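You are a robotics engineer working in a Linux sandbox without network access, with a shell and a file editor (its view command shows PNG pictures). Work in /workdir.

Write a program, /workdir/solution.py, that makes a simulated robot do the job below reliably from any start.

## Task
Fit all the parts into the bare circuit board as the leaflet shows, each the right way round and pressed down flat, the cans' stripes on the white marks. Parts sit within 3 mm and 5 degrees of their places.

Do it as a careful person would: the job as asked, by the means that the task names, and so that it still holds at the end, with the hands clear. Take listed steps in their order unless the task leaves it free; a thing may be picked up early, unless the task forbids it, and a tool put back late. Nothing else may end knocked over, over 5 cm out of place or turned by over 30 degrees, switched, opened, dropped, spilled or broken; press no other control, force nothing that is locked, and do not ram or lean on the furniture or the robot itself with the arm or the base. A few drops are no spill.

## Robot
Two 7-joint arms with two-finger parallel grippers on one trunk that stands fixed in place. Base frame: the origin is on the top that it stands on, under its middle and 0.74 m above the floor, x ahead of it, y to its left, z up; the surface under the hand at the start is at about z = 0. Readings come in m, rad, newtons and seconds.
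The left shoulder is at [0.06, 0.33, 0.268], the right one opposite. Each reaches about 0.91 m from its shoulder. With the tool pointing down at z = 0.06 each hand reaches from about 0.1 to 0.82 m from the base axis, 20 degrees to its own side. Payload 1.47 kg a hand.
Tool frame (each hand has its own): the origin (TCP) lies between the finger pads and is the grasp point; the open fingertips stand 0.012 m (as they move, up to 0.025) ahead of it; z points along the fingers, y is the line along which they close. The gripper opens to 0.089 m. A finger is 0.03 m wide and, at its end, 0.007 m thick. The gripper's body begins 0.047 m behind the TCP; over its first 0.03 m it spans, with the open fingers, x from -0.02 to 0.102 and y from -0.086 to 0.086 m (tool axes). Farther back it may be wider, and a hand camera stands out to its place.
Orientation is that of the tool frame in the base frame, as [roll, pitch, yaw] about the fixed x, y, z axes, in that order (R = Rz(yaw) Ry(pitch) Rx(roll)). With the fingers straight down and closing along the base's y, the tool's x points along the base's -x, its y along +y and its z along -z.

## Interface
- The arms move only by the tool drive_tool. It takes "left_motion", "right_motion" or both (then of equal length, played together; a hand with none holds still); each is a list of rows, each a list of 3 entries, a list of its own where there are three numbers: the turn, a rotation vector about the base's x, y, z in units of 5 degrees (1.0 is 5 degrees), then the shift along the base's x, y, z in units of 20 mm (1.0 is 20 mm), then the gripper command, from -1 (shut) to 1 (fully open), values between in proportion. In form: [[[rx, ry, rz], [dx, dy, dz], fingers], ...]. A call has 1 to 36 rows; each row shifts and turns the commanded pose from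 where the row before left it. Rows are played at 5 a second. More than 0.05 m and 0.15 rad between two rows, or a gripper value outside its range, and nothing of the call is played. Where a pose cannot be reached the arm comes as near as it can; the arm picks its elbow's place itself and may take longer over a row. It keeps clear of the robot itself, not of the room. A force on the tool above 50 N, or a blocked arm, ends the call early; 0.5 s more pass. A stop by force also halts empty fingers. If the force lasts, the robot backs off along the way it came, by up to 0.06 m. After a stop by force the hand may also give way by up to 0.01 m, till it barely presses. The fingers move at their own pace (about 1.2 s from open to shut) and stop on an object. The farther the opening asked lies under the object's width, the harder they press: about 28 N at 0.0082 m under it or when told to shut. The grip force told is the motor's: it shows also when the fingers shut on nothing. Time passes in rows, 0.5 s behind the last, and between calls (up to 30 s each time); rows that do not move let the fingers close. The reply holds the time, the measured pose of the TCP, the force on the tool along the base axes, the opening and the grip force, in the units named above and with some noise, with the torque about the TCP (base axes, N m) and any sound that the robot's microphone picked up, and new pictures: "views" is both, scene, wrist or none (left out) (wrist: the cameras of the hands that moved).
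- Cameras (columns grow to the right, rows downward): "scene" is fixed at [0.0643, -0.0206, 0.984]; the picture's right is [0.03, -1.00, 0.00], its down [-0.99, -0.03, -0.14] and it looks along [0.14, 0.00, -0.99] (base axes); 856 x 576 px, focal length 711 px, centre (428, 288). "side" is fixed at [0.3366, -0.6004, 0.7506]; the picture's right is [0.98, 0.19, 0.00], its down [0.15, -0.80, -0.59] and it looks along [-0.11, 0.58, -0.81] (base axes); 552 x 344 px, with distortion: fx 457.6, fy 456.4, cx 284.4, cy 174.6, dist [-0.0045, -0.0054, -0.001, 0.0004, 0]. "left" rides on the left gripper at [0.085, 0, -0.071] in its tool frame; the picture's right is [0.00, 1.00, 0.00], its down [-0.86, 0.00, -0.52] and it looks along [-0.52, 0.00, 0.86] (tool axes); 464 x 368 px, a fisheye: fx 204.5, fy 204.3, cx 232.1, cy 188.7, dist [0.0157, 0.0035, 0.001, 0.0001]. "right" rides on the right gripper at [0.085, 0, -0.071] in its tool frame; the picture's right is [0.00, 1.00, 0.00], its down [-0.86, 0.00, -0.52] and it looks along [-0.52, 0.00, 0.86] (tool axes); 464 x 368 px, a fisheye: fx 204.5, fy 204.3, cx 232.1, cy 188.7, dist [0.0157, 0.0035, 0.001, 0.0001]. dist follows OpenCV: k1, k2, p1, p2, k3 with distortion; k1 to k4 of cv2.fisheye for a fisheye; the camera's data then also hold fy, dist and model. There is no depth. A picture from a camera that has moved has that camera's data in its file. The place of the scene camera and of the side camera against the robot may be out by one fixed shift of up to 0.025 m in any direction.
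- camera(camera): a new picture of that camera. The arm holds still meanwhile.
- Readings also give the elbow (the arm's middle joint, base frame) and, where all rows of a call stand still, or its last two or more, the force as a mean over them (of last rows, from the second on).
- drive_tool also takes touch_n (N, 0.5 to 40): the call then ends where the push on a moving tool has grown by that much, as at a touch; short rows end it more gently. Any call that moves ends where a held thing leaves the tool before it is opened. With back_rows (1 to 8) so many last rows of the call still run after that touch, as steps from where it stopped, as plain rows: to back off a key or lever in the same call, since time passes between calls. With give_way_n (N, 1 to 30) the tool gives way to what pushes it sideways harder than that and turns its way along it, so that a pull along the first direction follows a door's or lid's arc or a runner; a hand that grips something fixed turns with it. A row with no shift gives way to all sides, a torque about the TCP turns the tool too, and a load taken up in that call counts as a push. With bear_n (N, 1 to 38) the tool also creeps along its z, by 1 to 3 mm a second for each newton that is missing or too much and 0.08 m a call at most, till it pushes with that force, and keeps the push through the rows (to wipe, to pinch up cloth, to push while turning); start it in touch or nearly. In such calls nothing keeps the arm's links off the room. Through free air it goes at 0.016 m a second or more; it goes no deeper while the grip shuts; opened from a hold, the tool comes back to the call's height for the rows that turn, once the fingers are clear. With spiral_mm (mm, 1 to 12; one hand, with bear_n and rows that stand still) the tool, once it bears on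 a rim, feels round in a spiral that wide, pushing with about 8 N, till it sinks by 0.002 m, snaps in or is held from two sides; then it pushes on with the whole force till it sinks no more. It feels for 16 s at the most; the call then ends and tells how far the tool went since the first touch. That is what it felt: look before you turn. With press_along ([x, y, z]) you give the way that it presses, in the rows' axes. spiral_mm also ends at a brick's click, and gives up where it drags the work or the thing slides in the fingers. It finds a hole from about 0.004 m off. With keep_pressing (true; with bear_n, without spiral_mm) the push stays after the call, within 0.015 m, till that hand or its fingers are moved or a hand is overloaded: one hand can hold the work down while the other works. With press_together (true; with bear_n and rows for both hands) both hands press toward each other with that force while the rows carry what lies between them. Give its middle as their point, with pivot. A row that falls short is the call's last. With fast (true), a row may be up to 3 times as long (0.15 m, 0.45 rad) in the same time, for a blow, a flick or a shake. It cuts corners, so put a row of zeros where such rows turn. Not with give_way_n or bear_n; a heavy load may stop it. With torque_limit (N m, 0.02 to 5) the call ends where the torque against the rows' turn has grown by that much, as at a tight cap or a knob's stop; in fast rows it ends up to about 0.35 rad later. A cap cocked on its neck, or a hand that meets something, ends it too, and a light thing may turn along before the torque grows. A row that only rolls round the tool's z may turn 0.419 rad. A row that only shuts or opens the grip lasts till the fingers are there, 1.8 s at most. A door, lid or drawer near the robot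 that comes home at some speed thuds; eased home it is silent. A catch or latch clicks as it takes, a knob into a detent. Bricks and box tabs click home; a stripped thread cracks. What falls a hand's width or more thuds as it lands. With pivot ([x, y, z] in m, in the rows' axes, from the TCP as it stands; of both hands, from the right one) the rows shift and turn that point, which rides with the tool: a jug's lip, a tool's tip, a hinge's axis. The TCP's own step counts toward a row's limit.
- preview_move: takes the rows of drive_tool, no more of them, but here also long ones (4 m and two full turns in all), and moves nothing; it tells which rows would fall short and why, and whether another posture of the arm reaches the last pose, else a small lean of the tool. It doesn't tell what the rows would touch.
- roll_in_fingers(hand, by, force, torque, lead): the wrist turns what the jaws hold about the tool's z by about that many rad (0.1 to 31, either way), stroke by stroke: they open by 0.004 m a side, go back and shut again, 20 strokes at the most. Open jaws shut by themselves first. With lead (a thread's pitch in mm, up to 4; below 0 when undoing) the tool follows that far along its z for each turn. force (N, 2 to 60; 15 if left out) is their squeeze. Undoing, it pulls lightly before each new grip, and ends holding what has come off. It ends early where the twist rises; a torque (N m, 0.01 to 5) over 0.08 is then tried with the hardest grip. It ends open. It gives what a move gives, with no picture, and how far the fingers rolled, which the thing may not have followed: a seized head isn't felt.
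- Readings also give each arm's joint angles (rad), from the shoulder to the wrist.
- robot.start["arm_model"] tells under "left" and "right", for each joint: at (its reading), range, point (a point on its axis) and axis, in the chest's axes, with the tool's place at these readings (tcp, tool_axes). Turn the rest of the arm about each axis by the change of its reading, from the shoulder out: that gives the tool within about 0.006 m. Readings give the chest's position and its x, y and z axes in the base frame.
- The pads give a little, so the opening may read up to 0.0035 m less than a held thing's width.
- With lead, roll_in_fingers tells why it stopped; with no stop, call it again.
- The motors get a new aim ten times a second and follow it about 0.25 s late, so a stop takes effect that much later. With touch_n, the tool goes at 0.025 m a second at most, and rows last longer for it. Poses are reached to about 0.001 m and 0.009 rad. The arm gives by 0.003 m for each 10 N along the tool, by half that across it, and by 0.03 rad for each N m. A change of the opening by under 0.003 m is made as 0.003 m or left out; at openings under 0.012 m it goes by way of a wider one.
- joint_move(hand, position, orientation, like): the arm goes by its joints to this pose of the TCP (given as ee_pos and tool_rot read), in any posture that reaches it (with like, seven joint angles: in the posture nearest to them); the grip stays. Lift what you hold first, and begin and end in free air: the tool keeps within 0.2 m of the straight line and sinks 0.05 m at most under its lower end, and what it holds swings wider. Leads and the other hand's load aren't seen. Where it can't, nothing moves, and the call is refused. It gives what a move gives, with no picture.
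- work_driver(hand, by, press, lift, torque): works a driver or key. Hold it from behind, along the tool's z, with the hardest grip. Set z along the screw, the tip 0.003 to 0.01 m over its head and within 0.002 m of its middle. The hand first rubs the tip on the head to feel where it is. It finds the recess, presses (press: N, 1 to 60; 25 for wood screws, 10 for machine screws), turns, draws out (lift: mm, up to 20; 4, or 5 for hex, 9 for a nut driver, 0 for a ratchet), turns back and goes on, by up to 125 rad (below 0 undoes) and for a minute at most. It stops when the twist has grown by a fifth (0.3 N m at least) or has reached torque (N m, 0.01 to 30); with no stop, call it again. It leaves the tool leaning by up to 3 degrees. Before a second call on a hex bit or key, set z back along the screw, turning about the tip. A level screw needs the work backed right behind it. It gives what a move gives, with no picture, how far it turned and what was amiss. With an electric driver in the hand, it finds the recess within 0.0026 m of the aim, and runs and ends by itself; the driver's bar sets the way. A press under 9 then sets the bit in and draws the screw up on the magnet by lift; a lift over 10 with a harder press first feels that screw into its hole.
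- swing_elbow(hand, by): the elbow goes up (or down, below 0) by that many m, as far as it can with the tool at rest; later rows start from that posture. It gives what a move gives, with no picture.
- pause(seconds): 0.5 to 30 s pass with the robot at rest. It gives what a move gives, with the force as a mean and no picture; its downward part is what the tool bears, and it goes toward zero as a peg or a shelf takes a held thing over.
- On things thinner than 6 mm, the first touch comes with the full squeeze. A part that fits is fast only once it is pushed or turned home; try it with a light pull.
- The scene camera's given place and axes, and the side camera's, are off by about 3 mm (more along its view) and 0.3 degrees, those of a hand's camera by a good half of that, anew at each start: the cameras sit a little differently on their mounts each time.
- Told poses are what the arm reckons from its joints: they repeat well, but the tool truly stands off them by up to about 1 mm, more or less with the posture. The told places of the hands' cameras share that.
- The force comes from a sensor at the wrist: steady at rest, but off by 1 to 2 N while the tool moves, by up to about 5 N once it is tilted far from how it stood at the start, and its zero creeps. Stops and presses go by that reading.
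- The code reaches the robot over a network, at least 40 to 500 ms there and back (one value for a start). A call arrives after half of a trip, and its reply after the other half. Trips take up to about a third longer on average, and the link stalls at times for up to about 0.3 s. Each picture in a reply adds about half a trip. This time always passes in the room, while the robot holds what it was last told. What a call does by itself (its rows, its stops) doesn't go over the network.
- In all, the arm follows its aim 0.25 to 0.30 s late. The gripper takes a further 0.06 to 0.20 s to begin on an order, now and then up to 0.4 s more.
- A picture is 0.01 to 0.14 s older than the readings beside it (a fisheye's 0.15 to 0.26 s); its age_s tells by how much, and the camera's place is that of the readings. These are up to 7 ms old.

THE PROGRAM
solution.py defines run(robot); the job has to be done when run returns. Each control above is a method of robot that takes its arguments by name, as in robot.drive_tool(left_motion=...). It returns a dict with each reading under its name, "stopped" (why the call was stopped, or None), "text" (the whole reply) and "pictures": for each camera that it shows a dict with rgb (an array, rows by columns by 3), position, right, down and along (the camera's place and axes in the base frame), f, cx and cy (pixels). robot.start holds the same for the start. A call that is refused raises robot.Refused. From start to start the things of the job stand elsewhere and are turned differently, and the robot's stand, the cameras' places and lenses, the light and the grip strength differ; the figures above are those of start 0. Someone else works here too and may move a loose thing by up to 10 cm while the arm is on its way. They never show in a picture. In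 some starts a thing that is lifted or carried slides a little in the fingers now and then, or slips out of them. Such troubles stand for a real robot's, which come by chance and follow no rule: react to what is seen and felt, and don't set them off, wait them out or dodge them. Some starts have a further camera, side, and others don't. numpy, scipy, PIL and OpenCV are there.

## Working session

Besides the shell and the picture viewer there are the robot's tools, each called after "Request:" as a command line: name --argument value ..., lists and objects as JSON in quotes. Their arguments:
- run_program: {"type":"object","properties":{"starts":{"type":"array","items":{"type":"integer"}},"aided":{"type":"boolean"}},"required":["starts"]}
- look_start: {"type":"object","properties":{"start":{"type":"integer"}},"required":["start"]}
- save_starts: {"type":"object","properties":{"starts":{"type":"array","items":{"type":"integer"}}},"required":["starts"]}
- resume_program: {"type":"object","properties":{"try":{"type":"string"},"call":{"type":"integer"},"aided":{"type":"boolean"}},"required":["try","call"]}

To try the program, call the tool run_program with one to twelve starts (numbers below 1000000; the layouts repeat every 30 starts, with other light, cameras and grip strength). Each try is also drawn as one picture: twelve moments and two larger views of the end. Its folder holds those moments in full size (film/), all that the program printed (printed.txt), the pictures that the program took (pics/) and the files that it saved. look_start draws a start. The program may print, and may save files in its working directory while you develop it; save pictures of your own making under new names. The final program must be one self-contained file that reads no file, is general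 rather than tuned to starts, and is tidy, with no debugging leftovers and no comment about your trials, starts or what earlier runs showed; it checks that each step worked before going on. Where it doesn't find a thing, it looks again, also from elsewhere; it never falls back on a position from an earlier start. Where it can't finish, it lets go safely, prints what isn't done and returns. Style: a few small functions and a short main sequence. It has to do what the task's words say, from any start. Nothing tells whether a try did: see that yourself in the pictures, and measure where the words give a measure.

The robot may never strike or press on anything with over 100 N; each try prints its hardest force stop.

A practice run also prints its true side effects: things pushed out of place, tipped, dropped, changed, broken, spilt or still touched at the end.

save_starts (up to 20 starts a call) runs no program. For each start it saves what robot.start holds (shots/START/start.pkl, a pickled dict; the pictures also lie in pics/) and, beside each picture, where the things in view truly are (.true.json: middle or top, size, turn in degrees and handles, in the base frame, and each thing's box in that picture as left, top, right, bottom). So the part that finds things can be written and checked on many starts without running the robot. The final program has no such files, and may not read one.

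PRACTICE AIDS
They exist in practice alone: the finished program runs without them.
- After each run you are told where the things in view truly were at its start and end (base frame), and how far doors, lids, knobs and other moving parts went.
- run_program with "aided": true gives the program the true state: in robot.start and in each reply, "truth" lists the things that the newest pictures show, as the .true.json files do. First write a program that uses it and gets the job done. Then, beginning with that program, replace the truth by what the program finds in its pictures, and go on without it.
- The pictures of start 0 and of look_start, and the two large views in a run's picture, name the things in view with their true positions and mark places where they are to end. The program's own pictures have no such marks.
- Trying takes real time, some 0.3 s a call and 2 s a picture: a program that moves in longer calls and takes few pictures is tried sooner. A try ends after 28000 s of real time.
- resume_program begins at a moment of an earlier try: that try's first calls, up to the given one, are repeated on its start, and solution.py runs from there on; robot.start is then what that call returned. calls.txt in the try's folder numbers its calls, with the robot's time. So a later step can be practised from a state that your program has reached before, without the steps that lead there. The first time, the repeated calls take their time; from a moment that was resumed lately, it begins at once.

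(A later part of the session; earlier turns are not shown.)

Request:
resume_program --try "047_start59" --call 149 --aided true

```text
start 59: the program ran to its end; ended at 243 s after 30 calls; force stops 0; side effects: tht buzzer is still touched; picture: runs/049_start59/film.png
truly, at the start (base frame, m): round buzzer middle [0.198, 0.163, 0.016], turned -90.0 degrees; blue relay middle [0.198, -0.223, 0.019], turned -90.0 degrees; green terminal connector middle [0.198, 0.287, 0.02], turned -90.0 degrees; small transformer middle [0.198, 0.225, 0.02], turned -90.0 degrees; red film capacitor middle [0.198, -0.285, 0.021], turned -90.0 degrees; red film capacitor middle [0.198, -0.347, 0.021], turned -90.0 degrees; orange blade fuse middle [0.26, 0.287, 0.017], turned -90.0 degrees; orange blade fuse middle [0.26, 0.225, 0.017], turned -90.0 degrees; black can capacitor middle [0.322, 0.287, 0.024], turned -90.0 degrees; black can capacitor middle [0.322, 0.225, 0.024], turned -90.0 degrees; black can capacitor middle [0.26, 0.163, 0.024], turned -90.0 degrees; green control card middle [0.259, -0.223, 0.025], turned -90.0 degrees; heat sink middle [0.323, -0.232, 0.03], turned -90.0 degrees; heat sink middle [0.323, -0.338, 0.03], turned -90.0 degrees; copper ring inductor middle [0.26, -0.291, 0.03], turned -90.0 degrees; brown can capacitor middle [0.26, -0.347, 0.031], turned -90.0 degrees
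truly, at the end (base frame, m): round buzzer middle [0.217, -0.004, 0.023], turned -90.0 degrees; blue relay middle [0.207, -0.112, 0.025], turned -90.0 degrees; green terminal connector middle [0.198, 0.287, 0.02], turned -90.0 degrees; small transformer middle [0.198, 0.225, 0.02], turned -90.0 degrees; red film capacitor middle [0.198, -0.285, 0.021], turned -90.0 degrees; red film capacitor middle [0.198, -0.347, 0.021], turned -90.0 degrees; orange blade fuse middle [0.26, 0.287, 0.017], turned -90.0 degrees; orange blade fuse middle [0.26, 0.225, 0.017], turned -90.0 degrees; black can capacitor middle [0.322, 0.287, 0.024], turned -90.0 degrees; black can capacitor middle [0.322, 0.225, 0.024], turned -90.0 degrees; black can capacitor middle [0.26, 0.163, 0.024], turned -90.0 degrees; green control card middle [0.259, -0.223, 0.025], turned -90.0 degrees; heat sink middle [0.323, -0.232, 0.03], turned -90.0 degrees; heat sink middle [0.323, -0.338, 0.03], turned -90.0 degrees; copper ring inductor middle [0.26, -0.291, 0.03], turned -90.0 degrees; brown can capacitor middle [0.26, -0.347, 0.031], turned -90.0 degrees
start [217.5  -4.5  52.3] [ 0.06 -0.03  0.  ] yaw -89.8 F [-3.2 -3.9 18.8] op 12.1 False (array([217.,  -5.,  28.]), -89.0, 0)
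(0, 0, 0) [217.5  -4.6  52.3] [0.29 0.21 0.  ] yaw 269.8 F [-1.9 -3.9 18.6] op 12.1 False (array([217.,  -5.,  28.]), -90.0, 0)
(0.8, 0, 0) [217.7  -4.5  52.3] [ 0.29  0.43 -0.  ] yaw 269.7 F [-4.  -4.3 19.6] op 12.1 False (array([217.,  -5.,  28.]), -90.0, 1)
(-0.8, 0, 0) [217.6  -4.5  52.3] [ 0.29  0.2  -0.  ] yaw 269.7 F [-2.2 -3.8 18.9] op 12.1 False (array([217.,  -5.,  28.]), -90.0, 1)
(-0.8, 0, 0) [217.6  -4.5  52.2] [ 0.29  0.2  -0.  ] yaw 269.7 F [-2.4 -3.9 18.8] op 12.1 False (array([217.,  -5.,  28.]), -90.0, 1)
(0.8, 0, 0) [217.6  -4.5  52.2] [ 0.29  0.2  -0.  ] yaw 269.7 F [-2.3 -3.7 18.7] op 12.1 False (array([217.,  -5.,  28.]), -90.0, 1)
(0, 0.8, 0) [217.6  -4.5  52.2] [0.17 0.21 0.  ] yaw 269.7 F [-1.5 -5.6 19.5] op 12.1 False (array([217.,  -5.,  28.]), -90.0, 1)
(0, -0.8, 0) [217.6  -4.5  52.2] [ 0.29  0.2  -0.  ] yaw 269.7 F [-2.3 -4.3 19.3] op 12.1 False (array([217.,  -5.,  28.]), -90.0, 1)
(0, -0.8, 0) [217.6  -4.5  52.2] [ 0.29  0.2  -0.  ] yaw 269.7 F [-2.4 -4.  18.7] op 12.1 False (array([217.,  -5.,  28.]), -90.0, 1)
(0, 0.8, 0) [217.6  -4.5  52.2] [ 0.29  0.2  -0.  ] yaw 269.7 F [-2.2 -3.9 18.7] op 12.1 False (array([217.,  -5.,  28.]), -90.0, 1)
(1.6, 0, 0) [217.9  -4.4  52.2] [0.17 0.49 0.  ] yaw 269.8 F [-5.4 -4.7 20.4] op 12.1 False (array([217.,  -5.,  28.]), -90.0, 1)
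(-1.6, 0, 0) [217.8  -4.5  52.2] [0.23 0.2  0.  ] yaw 269.7 F [-2.2 -3.7 18.8] op 12.1 False (array([217.,  -5.,  28.]), -90.0, 1)
(-1.6, 0, 0) [217.6  -4.4  52.1] [ 0.23  0.09 -0.  ] yaw 269.7 F [ 0.2 -5.5 18.6] op 12.1 False (array([217.,  -5.,  28.]), -90.0, 1)
(1.6, 0, 0) [217.7  -4.4  52.1] [ 0.29  0.2  -0.  ] yaw 269.7 F [-2.2 -3.9 19. ] op 12.1 False (array([217.,  -5.,  28.]), -90.0, 1)
(0, 1.6, 0) [217.5  -3.8  46.9] [ 0.12  0.21 -0.  ] yaw 269.7 F [-0.4 -1.5  7.1] op 12.1 True (array([217.,  -4.,  23.]), -90.0, 1)
```

```bash
cd /workdir && cat src/f_bench.py src/g_grip.py src/i_fallen.py
```

```text
# ---------------------------------------------------------------- the bench

LOOKOUTS = [(0.27, 0.20, 0), (0.33, 0.31, 10), (0.26, 0.33, 50), (0.32, 0.14, 0)]  # x, y and yaw of the left hand
STROKE = 4.5 * MM  # how much wider than a part the fingers open in a tight place


class Bench:
    """The two hands and what they know: the mats, the parts that stand in them by the site each is meant for,
    the holes that each stood in, the seated parts, where the hands have gone for a grip, and where a part that
    has fallen was left."""

    def __init__(self, robot):
        self.hands = [Hand(robot, "right", -1), Hand(robot, "left", 1)]
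        self.mats, self.loose, self.homes, self.seated, self.tried = [], {}, {}, [], []
        self.left_at, self.clear_to = None, 0

    def other(self, hand):
        return self.hands[hand is self.hands[0]]

    def make_way_for(self, hand):
        self.other(hand).park()

    def parts(self, hand):
        return ([(grown(site.kind.hull, 2 * MM), frame) for site, frame in self.loose.items()]
                + [(site.kind.hull, hand.board @ seat(site)) for site in self.seated])

    def ground(self, hand):
        return [(box(None, 2000, 2000, (-30, 0)), pose())] + self.mats + [(solid, hand.board) for solid in HOLDER]

    def leaflet(self, hand):
        """The room where the leaflet leans: behind the mats, the board and every place where a part has lain."""
        edge = max(carried(frame, solid.corners)[:, 0].max() for solid, frame in self.ground(hand)[1:])
        return box(None, (0, 300), 1000, (-100, 320)), pose(max(edge + 0.03, self.clear_to) * X, turn(Y, 30))

    def obstacles(self, hand):
        return [*self.parts(hand), *self.ground(hand), self.leaflet(hand)]

    def known(self, hand):
        """What stands out of the ground and could be taken for a part that is sought."""
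        return self.parts(hand) + [(solid, hand.board) for solid in HOLDER[1:]]


def calibrate(hand):
    """Find the board, then fit its pose and the camera's mount to views of it from many sides."""
    for x, y in ((0.30, 0), (0.30, 0.1), (0.30, -0.1), (0.24, 0)):
        hand.travel(pointing_down([x, y, 0.15]))
        views = [hand.look()]
        board = find_board(views[0], hand.mount)
        if board is not None:
            break
    else:
        raise Trouble("the board was not found")
    for x, y, yaw, pitch in ((0.035, 0, 0, 25), (0.035, 0, 0, -20), (0.02, 0.07, 0, 0), (0.02, -0.07, 0, 0),
                             (0.01, 0, 90, 0), (0, 0, 180, 0)):
        hand.move(pointing_down(board[:3, 3] + [x, y, 0.075], yaw * hand.side, pitch))
        views.append(hand.look())
    hand.board, hand.mount, counts = fit_board(views, board, hand.mount, 1)
    if sum(count < 10 for count in counts) > 1:
        raise Trouble("the board's pads did not show well enough")


def look_round(bench, hand, lookouts):
    bench.make_way_for(hand)
    hand.asked, views = WIDEST, []
    for x, y, yaw in lookouts:
        tool = pointing_down([x, y * hand.side, HUB[2]], yaw * hand.side)
        if hand.can_reach(tool):
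            with contextlib.suppress(Astray):
                hand.travel(tool)
            views.append(hand.look())
    return views


def look_all_over(bench, lookouts):
    return [view for hand in bench.hands for view in look_round(bench, hand, lookouts)]


def take_stock(bench, sites, views):
    """Find the mats, and the parts for some sites that stand in them, the larger ones first."""
    bench.mats, bench.loose = find_mats(views) or bench.mats, {}
    for site in sorted(sites, key=lambda site: -site.kind.size.prod()):
        frame = find_standing(site.kind, views, bench.mats, bench.hands[1].board) if bench.mats else None
        if frame is not None:
            bench.loose[site] = frame
            views = [view.without([(site.kind.hull, frame)]) for view in views]


def survey(bench):
    """Calibrate both hands and find the parts."""
    views = []
    for hand in bench.hands:
        bench.make_way_for(hand)
        hand.asked = WIDEST
        calibrate(hand)
        views += look_round(bench, hand, LOOKOUTS)
    take_stock(bench, LEAFLET, views)


# ---------------------------------------------------------------- gripping

Option = namedtuple("Option", "cost hand grip tools")
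WRIST = [box(None, (-20, 110), 172, (-100, -47)), box(None, (-50, 110), 172, (-200, -100)),
         box(None, 200, 200, (-370, -200))]


def grip_at(kind, place, axes):
    """The grip with the fingertips at a place on a part and the tool's axes so, centred on what the pads meet."""
    tips = pose(place, axes)
    solids = [carried(inverse(tips), solid.corners) for solid in kind.whole]
    met = [y for corners in solids for y in corners[:, 1]
           if (corners.min(0) < [13 * MM, 1, -0.5 * MM]).all() and corners[:, 0].max() > -13 * MM] or [0]
    width = max(met) - min(met)
    return Grip(kind, inverse(tips @ pose([0, min(met) + width / 2, -fingertip(width)])), width)


def upright_grips(kind, lowest):
    """Grips from a part's top, each with a cost. The best is low, closes on its sides and sees its front, which
    matters most on a part that can roll; but some parts would keel over between fingers on their sides."""
    keels = kind in (HEAT_SINK, BUZZER)
    costs = {90: 0.6, 270: 0.6, 0: 0, 180: 0} if keels else {90: 0, 270: 0.05, 0: 0.15, 180: 0.15}
    return [(cost * (1 + 5 * kind.rolls) + 15 * (tip - lowest), grip_at(kind, tip * Z, turn(Z, angle) @ DOWN))
            for angle, cost in costs.items()
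            for tip in lowest + np.array([0, 2, 4]) * MM if tip == lowest or tip < kind.high[2] - 7 * MM]


def clearance(tool, width, obstacles, stroke=STROKE):
    """The least gap between the obstacles and a hand that closes on a part of some width, or opens from it."""
    points = []
    for solid in fingers(width, stroke) + WRIST:
        low, high = solid.corners.min(0), solid.corners.max(0)
        step = max(2.5 * MM, (high - low).min() / 8)
        ticks = [np.linspace(*ends, int((ends[1] - ends[0]) / step) + 2) for ends in zip(low, high)]
        points.append(np.stack(np.meshgrid(*ticks), -1).reshape(-1, 3))
    near = [thing for thing in obstacles if gaps(carried(tool, [0 * Z, -0.2 * Z]), [thing]).min() < 0.15]
    return gaps(carried(tool, np.vstack(points)), near).min() if near else np.inf


def tightness(gap):
    """The cost of a gap between a hand and other things; an overlap costs most."""
    return 0.05 * max(1.5 - gap / MM, 0) + 0.5 * max(-gap / MM, 0)


def grip_options(bench, hands, grips, places):
    """Each hand with each grip, priced for holding the part at all of some places, each a pose as a hand sees it."""
    options = []
    for hand in hands:
        obstacles = bench.obstacles(hand)
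        for cost, grip in grips:
            tools = [place(hand) @ inverse(grip.held) for place in places]
            if grip.width > 3 * MM and max(tool[2, 2] for tool in tools) < -0.45:
                cost += max(map(hand.strain, tools)) + 0.01 * (hand.aim[2, 3] > 0.25)
                cost += sum(tightness(clearance(tool, grip.width, obstacles)) for tool in tools)
                options.append(Option(cost, hand, grip, tools))
    return options


def choose(bench, options):
    """The cheapest of some options that its hand can reach; one like those tried before costs more."""
    def price(option):
        repeats = sum(is_near(option.tools[0], old, 5 * MM, 15) for old in bench.tried)
        return option.cost + 0.25 * repeats ** 2

    for option in sorted(options, key=price)[:24]:
        if option.cost < 4:
            bench.make_way_for(option.hand)
            if all(map(option.hand.can_reach, option.tools)):
                bench.tried.append(option.tools[0])
                return option
    raise Trouble("no grip is in reach")


def hovering(tool):
    return backed(tool, max(0.09 - tool[2, 3], 0.03) / -tool[2, 2])


def pick_up(bench, hand, frame, grip):
    tool = frame @ inverse(grip.held)
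    roomy = clearance(tool, grip.width, bench.obstacles(hand), 3 * STROKE) > 0
    hand.open(grip.width + STROKE * (1 + 2 * roomy))
    hand.travel(hovering(tool))
    body, tips = carried(frame, grip.kind.hull.corners), carried(tool, fingertip(grip.width) * Z)
    floor = ground_under(body.mean(0), bench.ground(hand))
    flat = frame[2, 2] < 0.9 and body[:, 2].max() < floor + 11 * MM and tips[2] < floor + 2.5 * MM
    hand.close_on(frame, grip, flat)
    hand.move(backed(hand.aim, 12 * MM), pace=6 * MM)


def let_go(hand):
    hand.open(min(max(hand.opening, 0) + STROKE, WIDEST))
    hand.drive([backed(hand.aim, 0.02)], pace=10 * MM)
    hand.drive([raised(hand.aim)])


def take_standing(bench, site):
    """Look closely at a part in its mat and pick it up; the hand that holds it is returned."""
    kind, seen = site.kind, bench.loose.pop(site)
    places = [lambda hand: seen, lambda hand: hand.board @ seat(site)]
    options = grip_options(bench, bench.hands, upright_grips(kind, kind.tip), places)
    bench.loose[site] = seen
    _, hand, grip, tools = choose(bench, options)
    hand.asked = WIDEST
    hand.travel(hovering(tools[0]))
    del bench.loose[site]
    frame = confirm_standing(kind, seen, hand.look().without(bench.parts(hand)), hand.board)
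    if frame is None:
        take_stock(bench, list(bench.loose), look_all_over(bench, LOOKOUTS))
        raise Trouble("the part does not stand where it did")
    if degrees_between(seen, frame) > 30:
        if degrees_between(frame, hand.board) < 10:
            bench.loose[site] = frame
        else:
            bench.left_at = carried(frame, kind.middle)
        raise Trouble("the part is not turned as it seemed from afar")
    bench.homes[site] = frame
    pick_up(bench, hand, frame, grip)
    return hand


# ---------------------------------------------------------------- a part that has fallen

MEETING = np.array([0.28, 0, 0.17])  # where one hand gives a part to the other
FINGER_EDGE = 15 * MM
Sighting = namedtuple("Sighting", "hand frame clearness")
FAR_LOOKOUTS = [(0.30, 0.04, 0), (0.20, 0.04, 90), (0.16, 0.10, 90), (0.36, 0.46, 50), (0.24, 0.53, 90)]


def ring_of_looks(bench, hand, spot):
    """Poses of a hand, clear of all things, from which its camera sees a spot from all sides."""
    places = [np.array([spot[0] - back, spot[1], max(0.09, spot[2] + 0.05)]) for back in (0, 0.03, 0.06, 0.09)]
    tools, obstacles = [], bench.obstacles(hand)
    for heading in np.linspace(*EASY, 6):
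        tools += [tool for tool in (hand.headed(place, heading) for place in places)
                  if clearance(tool, WIDEST, obstacles, 0) > 0][:1]
    return tools


def doubt(bench, hand, kind, frame):
    """How much it tells against a part's pose that it is sunk into something, afloat, or up on other parts."""
    points, materials, _ = kind.looks
    points, things = carried(frame, points[materials >= 0][::20]), bench.parts(hand) + bench.ground(hand)
    if gaps(points.mean(0), things) < -1.5 * MM or not -PIN < gaps(points, things).min() < 1.5 * PIN:
        return np.inf
    return 0.4 * (gaps(points, bench.ground(hand)).min() > 1.5 * PIN)


def inspect(bench, kind, spot):
    """Look at a spot from all sides for a part that lies there."""
    rings = {hand: ring_of_looks(bench, hand, spot) for hand in bench.hands}
    for hand in sorted(rings, key=lambda hand: sum(map(hand.strain, rings[hand]))):
        bench.make_way_for(hand)
        hand.asked, views = WIDEST, []
        for tool in filter(hand.can_reach, rings[hand]):
            with contextlib.suppress(Astray):
                hand.travel(tool)
                views.append(hand.look().without(bench.known(hand)))
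        if len(views) > 2:
            frame, clearness = confirm_lying(kind, spot, views, bench.ground(hand))
            return Sighting(hand, frame, clearness - doubt(bench, hand, kind, frame))
    return Sighting(None, None, 0)


def ever_wider_views(bench):
    """Views in which a part may show: around where a hand was last, and then of the whole bench."""
    hand = min(bench.hands, key=lambda hand: np.linalg.norm(hand.tool[:3, 3] - HUB))
    x, y = np.clip(hand.tool[:2, 3], [0.22, -0.3], [0.3, 0.3])
    yield look_round(bench, hand, [(x, y * hand.side, yaw) for yaw in (0, 90, 180)])
    yield look_all_over(bench, LOOKOUTS + FAR_LOOKOUTS)


def sightings(bench, kind):
    """What shows at the likeliest spots for a part, one after the other."""
    any_hand, tried = bench.hands[0], [] if bench.left_at is None else [bench.left_at]
    for spot in tried:
        yield inspect(bench, kind, spot)
    for views in ever_wider_views(bench):
        views = [view.without(bench.known(any_hand)) for view in views]
        spots = [spot for spot in find_lying(kind, views, bench.ground(any_hand), any_hand.board)
                 if all(np.linalg.norm((spot - old)[:2]) > 15 * MM for old in tried)]
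        for spot in spots[:3]:
            tried.append(spot)
            yield inspect(bench, kind, spot)


def search(bench, kind):
    """Find a part wherever it lies; on a ground of its own colour it shows faintly, which has to do if nothing
    better turns up. The hand that saw it and the part's pose are returned."""
    best = Sighting(None, None, 0.2)
    for sighting in sightings(bench, kind):
        best = max(best, sighting, key=lambda sighting: sighting.clearness)
        if best.clearness > 0.45:
            break
    if best.frame is None:
        raise Missing("the part was not found")
    bench.left_at = carried(best.frame, kind.middle)
    bench.clear_to = max(bench.clear_to, carried(best.frame, kind.hull.corners)[:, 0].max() + 5 * MM)
    return best.hand, best.frame


def closing_axes(kind, frame):
    """The directions in a part's frame along which the fingers can close on its sides."""
    level = np.cross(frame[2, :3], Z)
    axes = [unit(level)] if kind.rolls and np.linalg.norm(level) > 0.3 else [X, Y]
    return axes + [-axis for axis in axes]


def deep_grips(kind, place, across, ahead):
    """Grips in line with a place on a part that close across and point ahead, with costs; the deeper the better."""
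    depths, axes = (kind.hull.corners - place) @ ahead, np.column_stack([np.cross(across, ahead), across, ahead])
    for cost, share in ((0, 0.85), (0.15, 0.65), (0.4 + kind.rolls, 0.45)):
        yield cost, grip_at(kind, place + (depths.min() + min(share * np.ptp(depths), 0.035 * share)) * ahead, axes)


def top_grips(kind, frame):
    """Grips with which a part can be inserted."""
    return [(10 * abs(shift) + cost, grip_at(kind, tip * Z + shift * np.cross(across, -Z),
                                             np.column_stack([np.cross(across, -Z), across, -Z])))
            for across in closing_axes(kind, frame) for shift in np.array([0, -5, 5, -10, 10]) * MM
            for cost, tip in ((0, kind.tip), (0.1, max(kind.tip, 0.5 * kind.size[2])))]


def side_grips(kind, frame):
    """Grips that leave the upper half of a part free for the other hand."""
    grips = []
    for across in closing_axes(kind, frame):
        widths = np.abs((kind.hull.corners - kind.middle) @ across)
        waist = kind.hull.corners[widths > widths.max() - 0.6 * MM, 2].min()
        share = np.clip(waist + 6 * MM * (waist > 0.3 * kind.size[2]), 0.45 * kind.size[2], 0.65 * kind.size[2])
        place = np.r_[kind.middle[:2], share - FINGER_EDGE]
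        grips += [(0.3 + cost, grip) for cost, grip in deep_grips(kind, place, across, np.cross(-Z, across))]
    return grips


def any_grips(kind, frame):
    """Grips that only serve to lift a part out of where it lies: on its sides, or, as in a gap on the bench,
    square to the robot however the part is turned. A leaning grip helps to lay an upright part on its side."""
    grips, down = [], -frame[2, :3]
    own = [(0.3 * abs(axis[2]), axis, lean) for axis in closing_axes(kind, frame) + [Z, -Z] for lean in (0, -25, 25)]
    square = [(0.8, side * axis, 0) for axis in frame[:2, :3] for side in (1, -1)]
    for (extra, across, lean), shift in itertools.product(own + square, np.arange(-12, 13, 3) * MM):
        if abs(across @ down) < 0.8:
            ahead = turn(across, lean) @ unit(down - (down @ across) * across)
            grips += [(1 + extra + cost + 20 * abs(shift) + abs(lean) / 250 + 8 * max(abs(ahead[2]) - 0.9, 0), grip)
                      for cost, grip in deep_grips(kind, kind.middle + shift * np.cross(across, ahead), across, ahead)]
    return grips


def lay_down(bench, hand):
    """Lay the held part on its side, in the most open place on the mats or, unless it is green, the board."""
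    bench.make_way_for(hand)
    (kind, held, width), obstacles = hand.grip, bench.obstacles(hand)
    spots = np.vstack([carried(frame, level_grid(0, 60 * MM, 30 * MM)).reshape(-1, 3) for _, frame in bench.mats]
                      + [carried(hand.board, np.outer([-0.04, 0, 0.04], X))] * ("green" not in kind.materials))
    crowding = np.maximum(0.07 - gaps(spots + 10 * MM * Z, [*bench.parts(hand), bench.leaflet(hand)]), 0)
    corners = np.vstack([carried(held, solid.corners) for solid in kind.whole]
                        + [solid.corners for solid in fingers(width)])
    options = []
    for number in np.argsort(crowding + 0.05 * np.linalg.norm(spots - HUB, axis=1))[:10]:
        for yaw, pitch in itertools.product(range(0, 360, 90), (0, 20, 40, 60)):
            axes = pointing_down(HUB, yaw, pitch)[:3, :3]
            foot = np.r_[(axes @ carried(held, kind.middle))[:2], (corners @ axes[2]).min()]
            tool = pose(spots[number] - foot, axes)
            cost = 20 * crowding[number] + 2 * abs(tool[2, :3] @ held[:3, 2]) + pitch / 300 + hand.strain(tool)
            cost += tightness(clearance(pose(3 * MM * Z) @ tool, width, obstacles))
            options.append(Option(cost, hand, hand.grip, [tool]))
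    tool = choose(bench, options).tools[0]
    hand.travel(hovering(pose(0.02 * Z) @ tool))
    hand.move(pose(0.02 * Z) @ tool, pace=10 * MM, touch_n=8)
    hand.drive([pose(-2 * MM * Z) @ tool], pace=2.5 * MM, touch_n=5)
    bench.left_at = carried(tool @ held, kind.middle)
    let_go(hand)


def hand_over(bench, giver, site):
    """Show a part that is held by its sides to the other hand, which takes it by its top and is returned."""
    kind, taker = site.kind, bench.other(giver)
    giver.travel(pose(MEETING, turn(X, -45 * giver.side)) @ pointing_down([0, 0, 0], 270 * giver.side))
    frame = giver.tool @ giver.grip.held
    tip = max(kind.tip, carried(inverse(giver.grip.held), -FINGER_EDGE * X)[2] + 1.5 * MM)
    over = pose(carried(frame, (kind.high[2] + 0.03) * Z), turn(X, -45 * taker.side))
    try:
        taker.asked, views = WIDEST, []
        taker.travel(backed(over @ pose(axes=DOWN), 0.12))
        for yaw in range(0, 360, 90):
            taker.roll_to(over @ pointing_down([0, 0, 0], yaw * taker.side))
            views.append(taker.look())
        frame = confirm_held(kind, frame, giver.tool[:3, 2], views)
        places = [lambda hand: frame, lambda hand: hand.board @ seat(site)]
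        options = grip_options(bench, [taker], upright_grips(kind, tip), places)
        _, _, grip, tools = min(options, key=lambda option: option.cost)
        taker.roll_to(backed(tools[0], kind.high[2] - tip + 20 * MM))
        taker.open(grip.width + 2 * STROKE)
        taker.close_on(frame, grip)
        giver.open(min(giver.opening + 3 * STROKE, WIDEST))
    finally:
        for hand in (taker, giver):
            hand.drive([backed(hand.aim, 0.03)], pace=10 * MM)
        for hand in (taker, giver):
            hand.drive([backed(hand.aim, 0.12)])
    giver.park()
    return taker


def take_lying(bench, site, seer, seen):
    """Pick up a part that lies anyhow; the hand that then holds it by its top is returned."""
    kind = site.kind
    places = [lambda hand: hand.board @ inverse(seer.board) @ seen, lambda hand: hand.board @ seat(site)]
    from_top = grip_options(bench, bench.hands, top_grips(kind, seen), places)
    from_side = grip_options(bench, bench.hands, side_grips(kind, seen), places[:1])
    anyhow = grip_options(bench, bench.hands, any_grips(kind, seen), places[:1])
    best = choose(bench, from_top + from_side + anyhow)
    pick_up(bench, best.hand, places[0](best.hand), best.grip)
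    bench.left_at = None
    if any(best is option for option in anyhow):
        raise Trouble("the part has to be laid in the open first")
    return best.hand if any(best is option for option in from_top) else hand_over(bench, best.hand, site)
```

```bash
cd /workdir; cat dev/z0.py; cat dev/tr.sh; cat dev/zonly.py dev/zres.py
```

```text
# ================= dev tracing
import pickle,sys,time,traceback
np.set_printoptions(precision=1,suppress=True,linewidth=200)
LOG=[];OUT=open('trace.txt','w');STATE=dict(t=0,truth=[],site=None);SHORT=[]
def P(*a): print('[%4.0f]'%STATE['t'],*a,file=OUT,flush=True)
def desc(F,ref=None):
    ref=pose(axes=turn(Z,-90)) if ref is None else ref
    return '%s%s'%((F[:3,3]-ref[:3,3])*1000,np.degrees(turn_between(ref,F)))
def wrap(name,after=None,before=None,owner=None):
    f=getattr(owner,name) if owner else globals()[name]
    def w(*a,**k):
        if before: before(*a,**k)
        r=f(*a,**k)
        if after: after(r,*a,**k)
        return r
    if owner: setattr(owner,name,w)
    else: globals()[name]=w
class Spy:
    def __init__(s,robot): s.r=robot;s.start=robot.start;s.Refused=robot.Refused;s.n=0
    def __getattr__(s,name):
        f=getattr(s.r,name)
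        def call(**k):
            s.n+=1
            try: r=f(**k)
            except s.Refused as e: P('REFUSED',name,e);raise
            STATE['t']=r.get('time',STATE['t']);STATE['reply']=r
            if r.get('truth'): STATE['truth']=r['truth']
            if r.get('stopped'): P('STOPPED',s.n,r['stopped'][:150])
            for l in r['text'].split('\n'):
                if l.startswith('heard') and 'snap' not in l: P(l[:100])
            if name=='preview_move' and 'every row is in reach' not in r['text']: P('PREVIEW',r['text'][:300].replace('\n',' '))
            return r
        return call
def _look(view,hand):
    c=sys._getframe(2).f_code.co_name;c=sys._getframe(3).f_code.co_name if c=='<listcomp>' else c;r=STATE['reply']
    LOG.append(dict(tag=(STATE['site'],c),arm=hand.name,pictures=r['pictures'],truth=r.get('truth'),tool=view.tool,opening=hand.opening,mount=hand.mount,board=hand.board,grip=hand.grip and tuple(hand.grip)[1:],time=STATE['t'],n=hand.robot.n,
        loose={s.name:f for s,f in STATE['bench'].loose.items()},seated=[s.name for s in STATE['bench'].seated],mats=[(s.corners.max(0)[:2]*2,f) for s,f in STATE['bench'].mats]))
wrap('look',_look,owner=Hand)
wrap('__init__',lambda r,b,robot:STATE.update(bench=b),owner=Bench)
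wrap('calibrate',lambda r,h:P('cal',h.name,desc(h.board),h.mount[:3,3]*1000))
def _fit(b,title,*a): STATE['site']=title.split()[-1];STATE['tries']=0;STATE['notes']=[];P('=====',title,'call',b.hands[0].robot.n)
def _fitted(r,b,title,*a):
    if STATE['tries']>1 or STATE['notes'] or not r: SHORT.append('%s:%d%s'%(STATE['site'],STATE['tries'],','.join(STATE['notes'])))
wrap('persist',_fitted,_fit)
wrap('choose',lambda r,b,o:P('choose',r.hand.name,[(round(float(x.cost),2),x.hand.name[0],round(x.hand.heading(x.tools[0])),round(x.grip.width*1000))+(('*',) if x is r else ()) for x in sorted(o,key=lambda o:o[0])[:3]],round(r.cost,2)))
def near_truth(p,d=0.02): return [(t['name'][:12],t['yaw'],t.get('tilt'),np.round(np.array(t['centre'])*1000).tolist()) for t in STATE['truth'] if np.linalg.norm(np.array(t['centre'])-p)<d]
wrap('confirm_standing',lambda r,k,seen,v,b:P('confirm',desc(seen),'->',r is not None and desc(r)))
wrap('close_on',lambda r,h,f,g,flat=0:P('closed %.1f %.1f'%(g.width*1000,h.opening*1000),(h.grip.held-g.held)[:3,3]*1000,h.force,flat and 'flat' or ''),lambda *a:STATE.update(path=[]),owner=Hand)
wrap('open',lambda r,h,w:w==0 and sys._getframe(2).f_code.co_name=='close_on' and STATE.update(shut=[(p*1000,f) for p,f in STATE['path'][-2:]]+[round(h.opening*1000,1)]),owner=Hand)
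wrap('roll_of_can',lambda r,k,f,v:P('roll',desc(r,f),near_truth(r[:3,3],.025)))
wrap('find_lying',lambda r,k,v,g,l:P('spots',[np.round(s*1000).tolist() for s in r]))
wrap('confirm_lying',lambda r,k,s,v,g:P('lying',len(v),'%.2f'%r[1],(carried(r[0],k.middle)*1000,'z',r[0][:3,2]*100,'x',r[0][:3,0]*100),near_truth(s,.03)))
wrap('confirm_held',lambda r,k,f,a,v:P('held',desc(inverse(f)@r,pose()),near_truth(r[:3,3],.03)))
wrap('lay_down',lambda r,b,h:P('laid',h.tool[:3,3]*1000))
def _caught(r,h,un): P('  caught' if r else '  free',((STATE['path'][0][0]-STATE['p0'])@h.tool[:3,:3])*1000,(STATE['path'][0][1]-un)@h.tool[:3,:3])
wrap('caught',_caught,lambda h,un:STATE.update(path=[],p0=h.tool[:3,3]))
def _press(r,h,goal,un,hard,deep):
    STATE['tries']+=hard<10;T=h.board@seat([s for s in LEAFLET if s.name==STATE['site']][0])
    if h.grip: at=desc(h.tool@h.grip.held,T)
    else: at='top';STATE['notes'].append('top')
    P(' press',hard,'SNAP'*h.snapped,at,' '.join('%.1f/%.0f'%((p-goal[:3,3])[2]*1000,f[2]-un[2]) for p,f in STATE['path']))
wrap('press',_press,lambda *a,**k:STATE.update(path=[]))
wrap('read',lambda r,h,reply:STATE.setdefault('path',[]).append((h.tool[:3,3],h.force)),owner=Hand)
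wrap('drive',None,lambda h,g,*a,**k:STATE.update(goal=g[-1]),owner=Hand)
wrap('swing_to',lambda r,h,t,j:j is not PARKED and (P('swung',h.name,h.joints),STATE.get('notes',[]).append('swing')),owner=Hand)
def _trouble(s,*a):
    Exception.__init__(s,*a);P('TROUBLE',*a,STATE.get('shut') if 'close on' in a[0] else '',[(desc(h.tool,STATE['goal']),STATE['goal'][:3,3]*1000,round(h.heading(STATE['goal'])),h.joints,[l for l in STATE['reply']['text'].split('\n') if not l.startswith(('left_','right_','chest','time'))]) for h in STATE['bench'].hands if 'sent' in a[0] and h.name in a[0]],[f.name for f in traceback.extract_stack()[-8:-1] if f.name not in('w','run','<module>','_run_code')])
Trouble.__init__=_trouble
_run=run
def run(robot):
    spy=Spy(robot);t0=time.process_time()
    try: _run(spy)
    finally:
        b=STATE['bench'];last={}
        for t in robot.camera(camera='scene').get('truth') or []:
            for s in b.seated:
                if np.linalg.norm(carried(b.hands[0].board@seat(s),s.kind.middle)-t['centre'])<.009: last[s.name]=t.get('tilt')
        print('tilts',len(last),{k:v for k,v in last.items() if v and v>1})
        pickle.dump(LOG,open('log.pkl','wb'));print(' '.join(SHORT),'cpu %.0f'%(time.process_time()-t0))
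#!/bin/sh
# brief trace
grep -v -e ' press ' -e '  caught' -e '  free' -e PREVIEW -e 'cal ' -e 'forced drop' "$@" | cut -c1-420 | sed "s/array//g; s/  */ /g; s/'_drop_travel', //g; s/'persist', //g; s/'_run', //g"
# dev only: fit only some sites
def _run(robot):
    b=Bench(robot);persist(b,'survey',1,survey)
    for s in LEAFLET:
        b.left_at=None
        if s.name in ONLY: persist(b,s.name,TRIES,fit,s)
# dev only: resume from a logged moment (TRY, CALL, NAMES)
def resumed(robot):
    L=[r for r in pickle.load(open('/workdir/runs/%s/log.pkl'%TRY,'rb')) if r['n']<=CALL and r['board'] is not None]
    rec={a:[r for r in L if r['arm']==a][-1] for a in('left','right')};last=L[-1];S={s.name:s for s in LEAFLET}
    robot.start=dict(robot.start,pictures={a:rec[a]['pictures'][a] for a in rec});b=Bench(robot)
    for h in b.hands: h.board,h.mount=rec[h.name]['board'],rec[h.name]['mount']
    b.mats=[(box(None,*(s/MM+GROW),(-14,0)),f) for s,f in last['mats']];b.loose={S[k]:f for k,f in last['loose'].items()};b.seated=[S[k] for k in last['seated']]
    return b,S
def _run(robot):
    b,S=resumed(robot)
    for n in NAMES.split():
        b.loose.pop(S[n],0)
        b.left_at=globals().pop('AT',None);b.left_at=b.left_at and np.array(b.left_at)*MM
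        persist(b,n,TRIES,fit,S[n])
```

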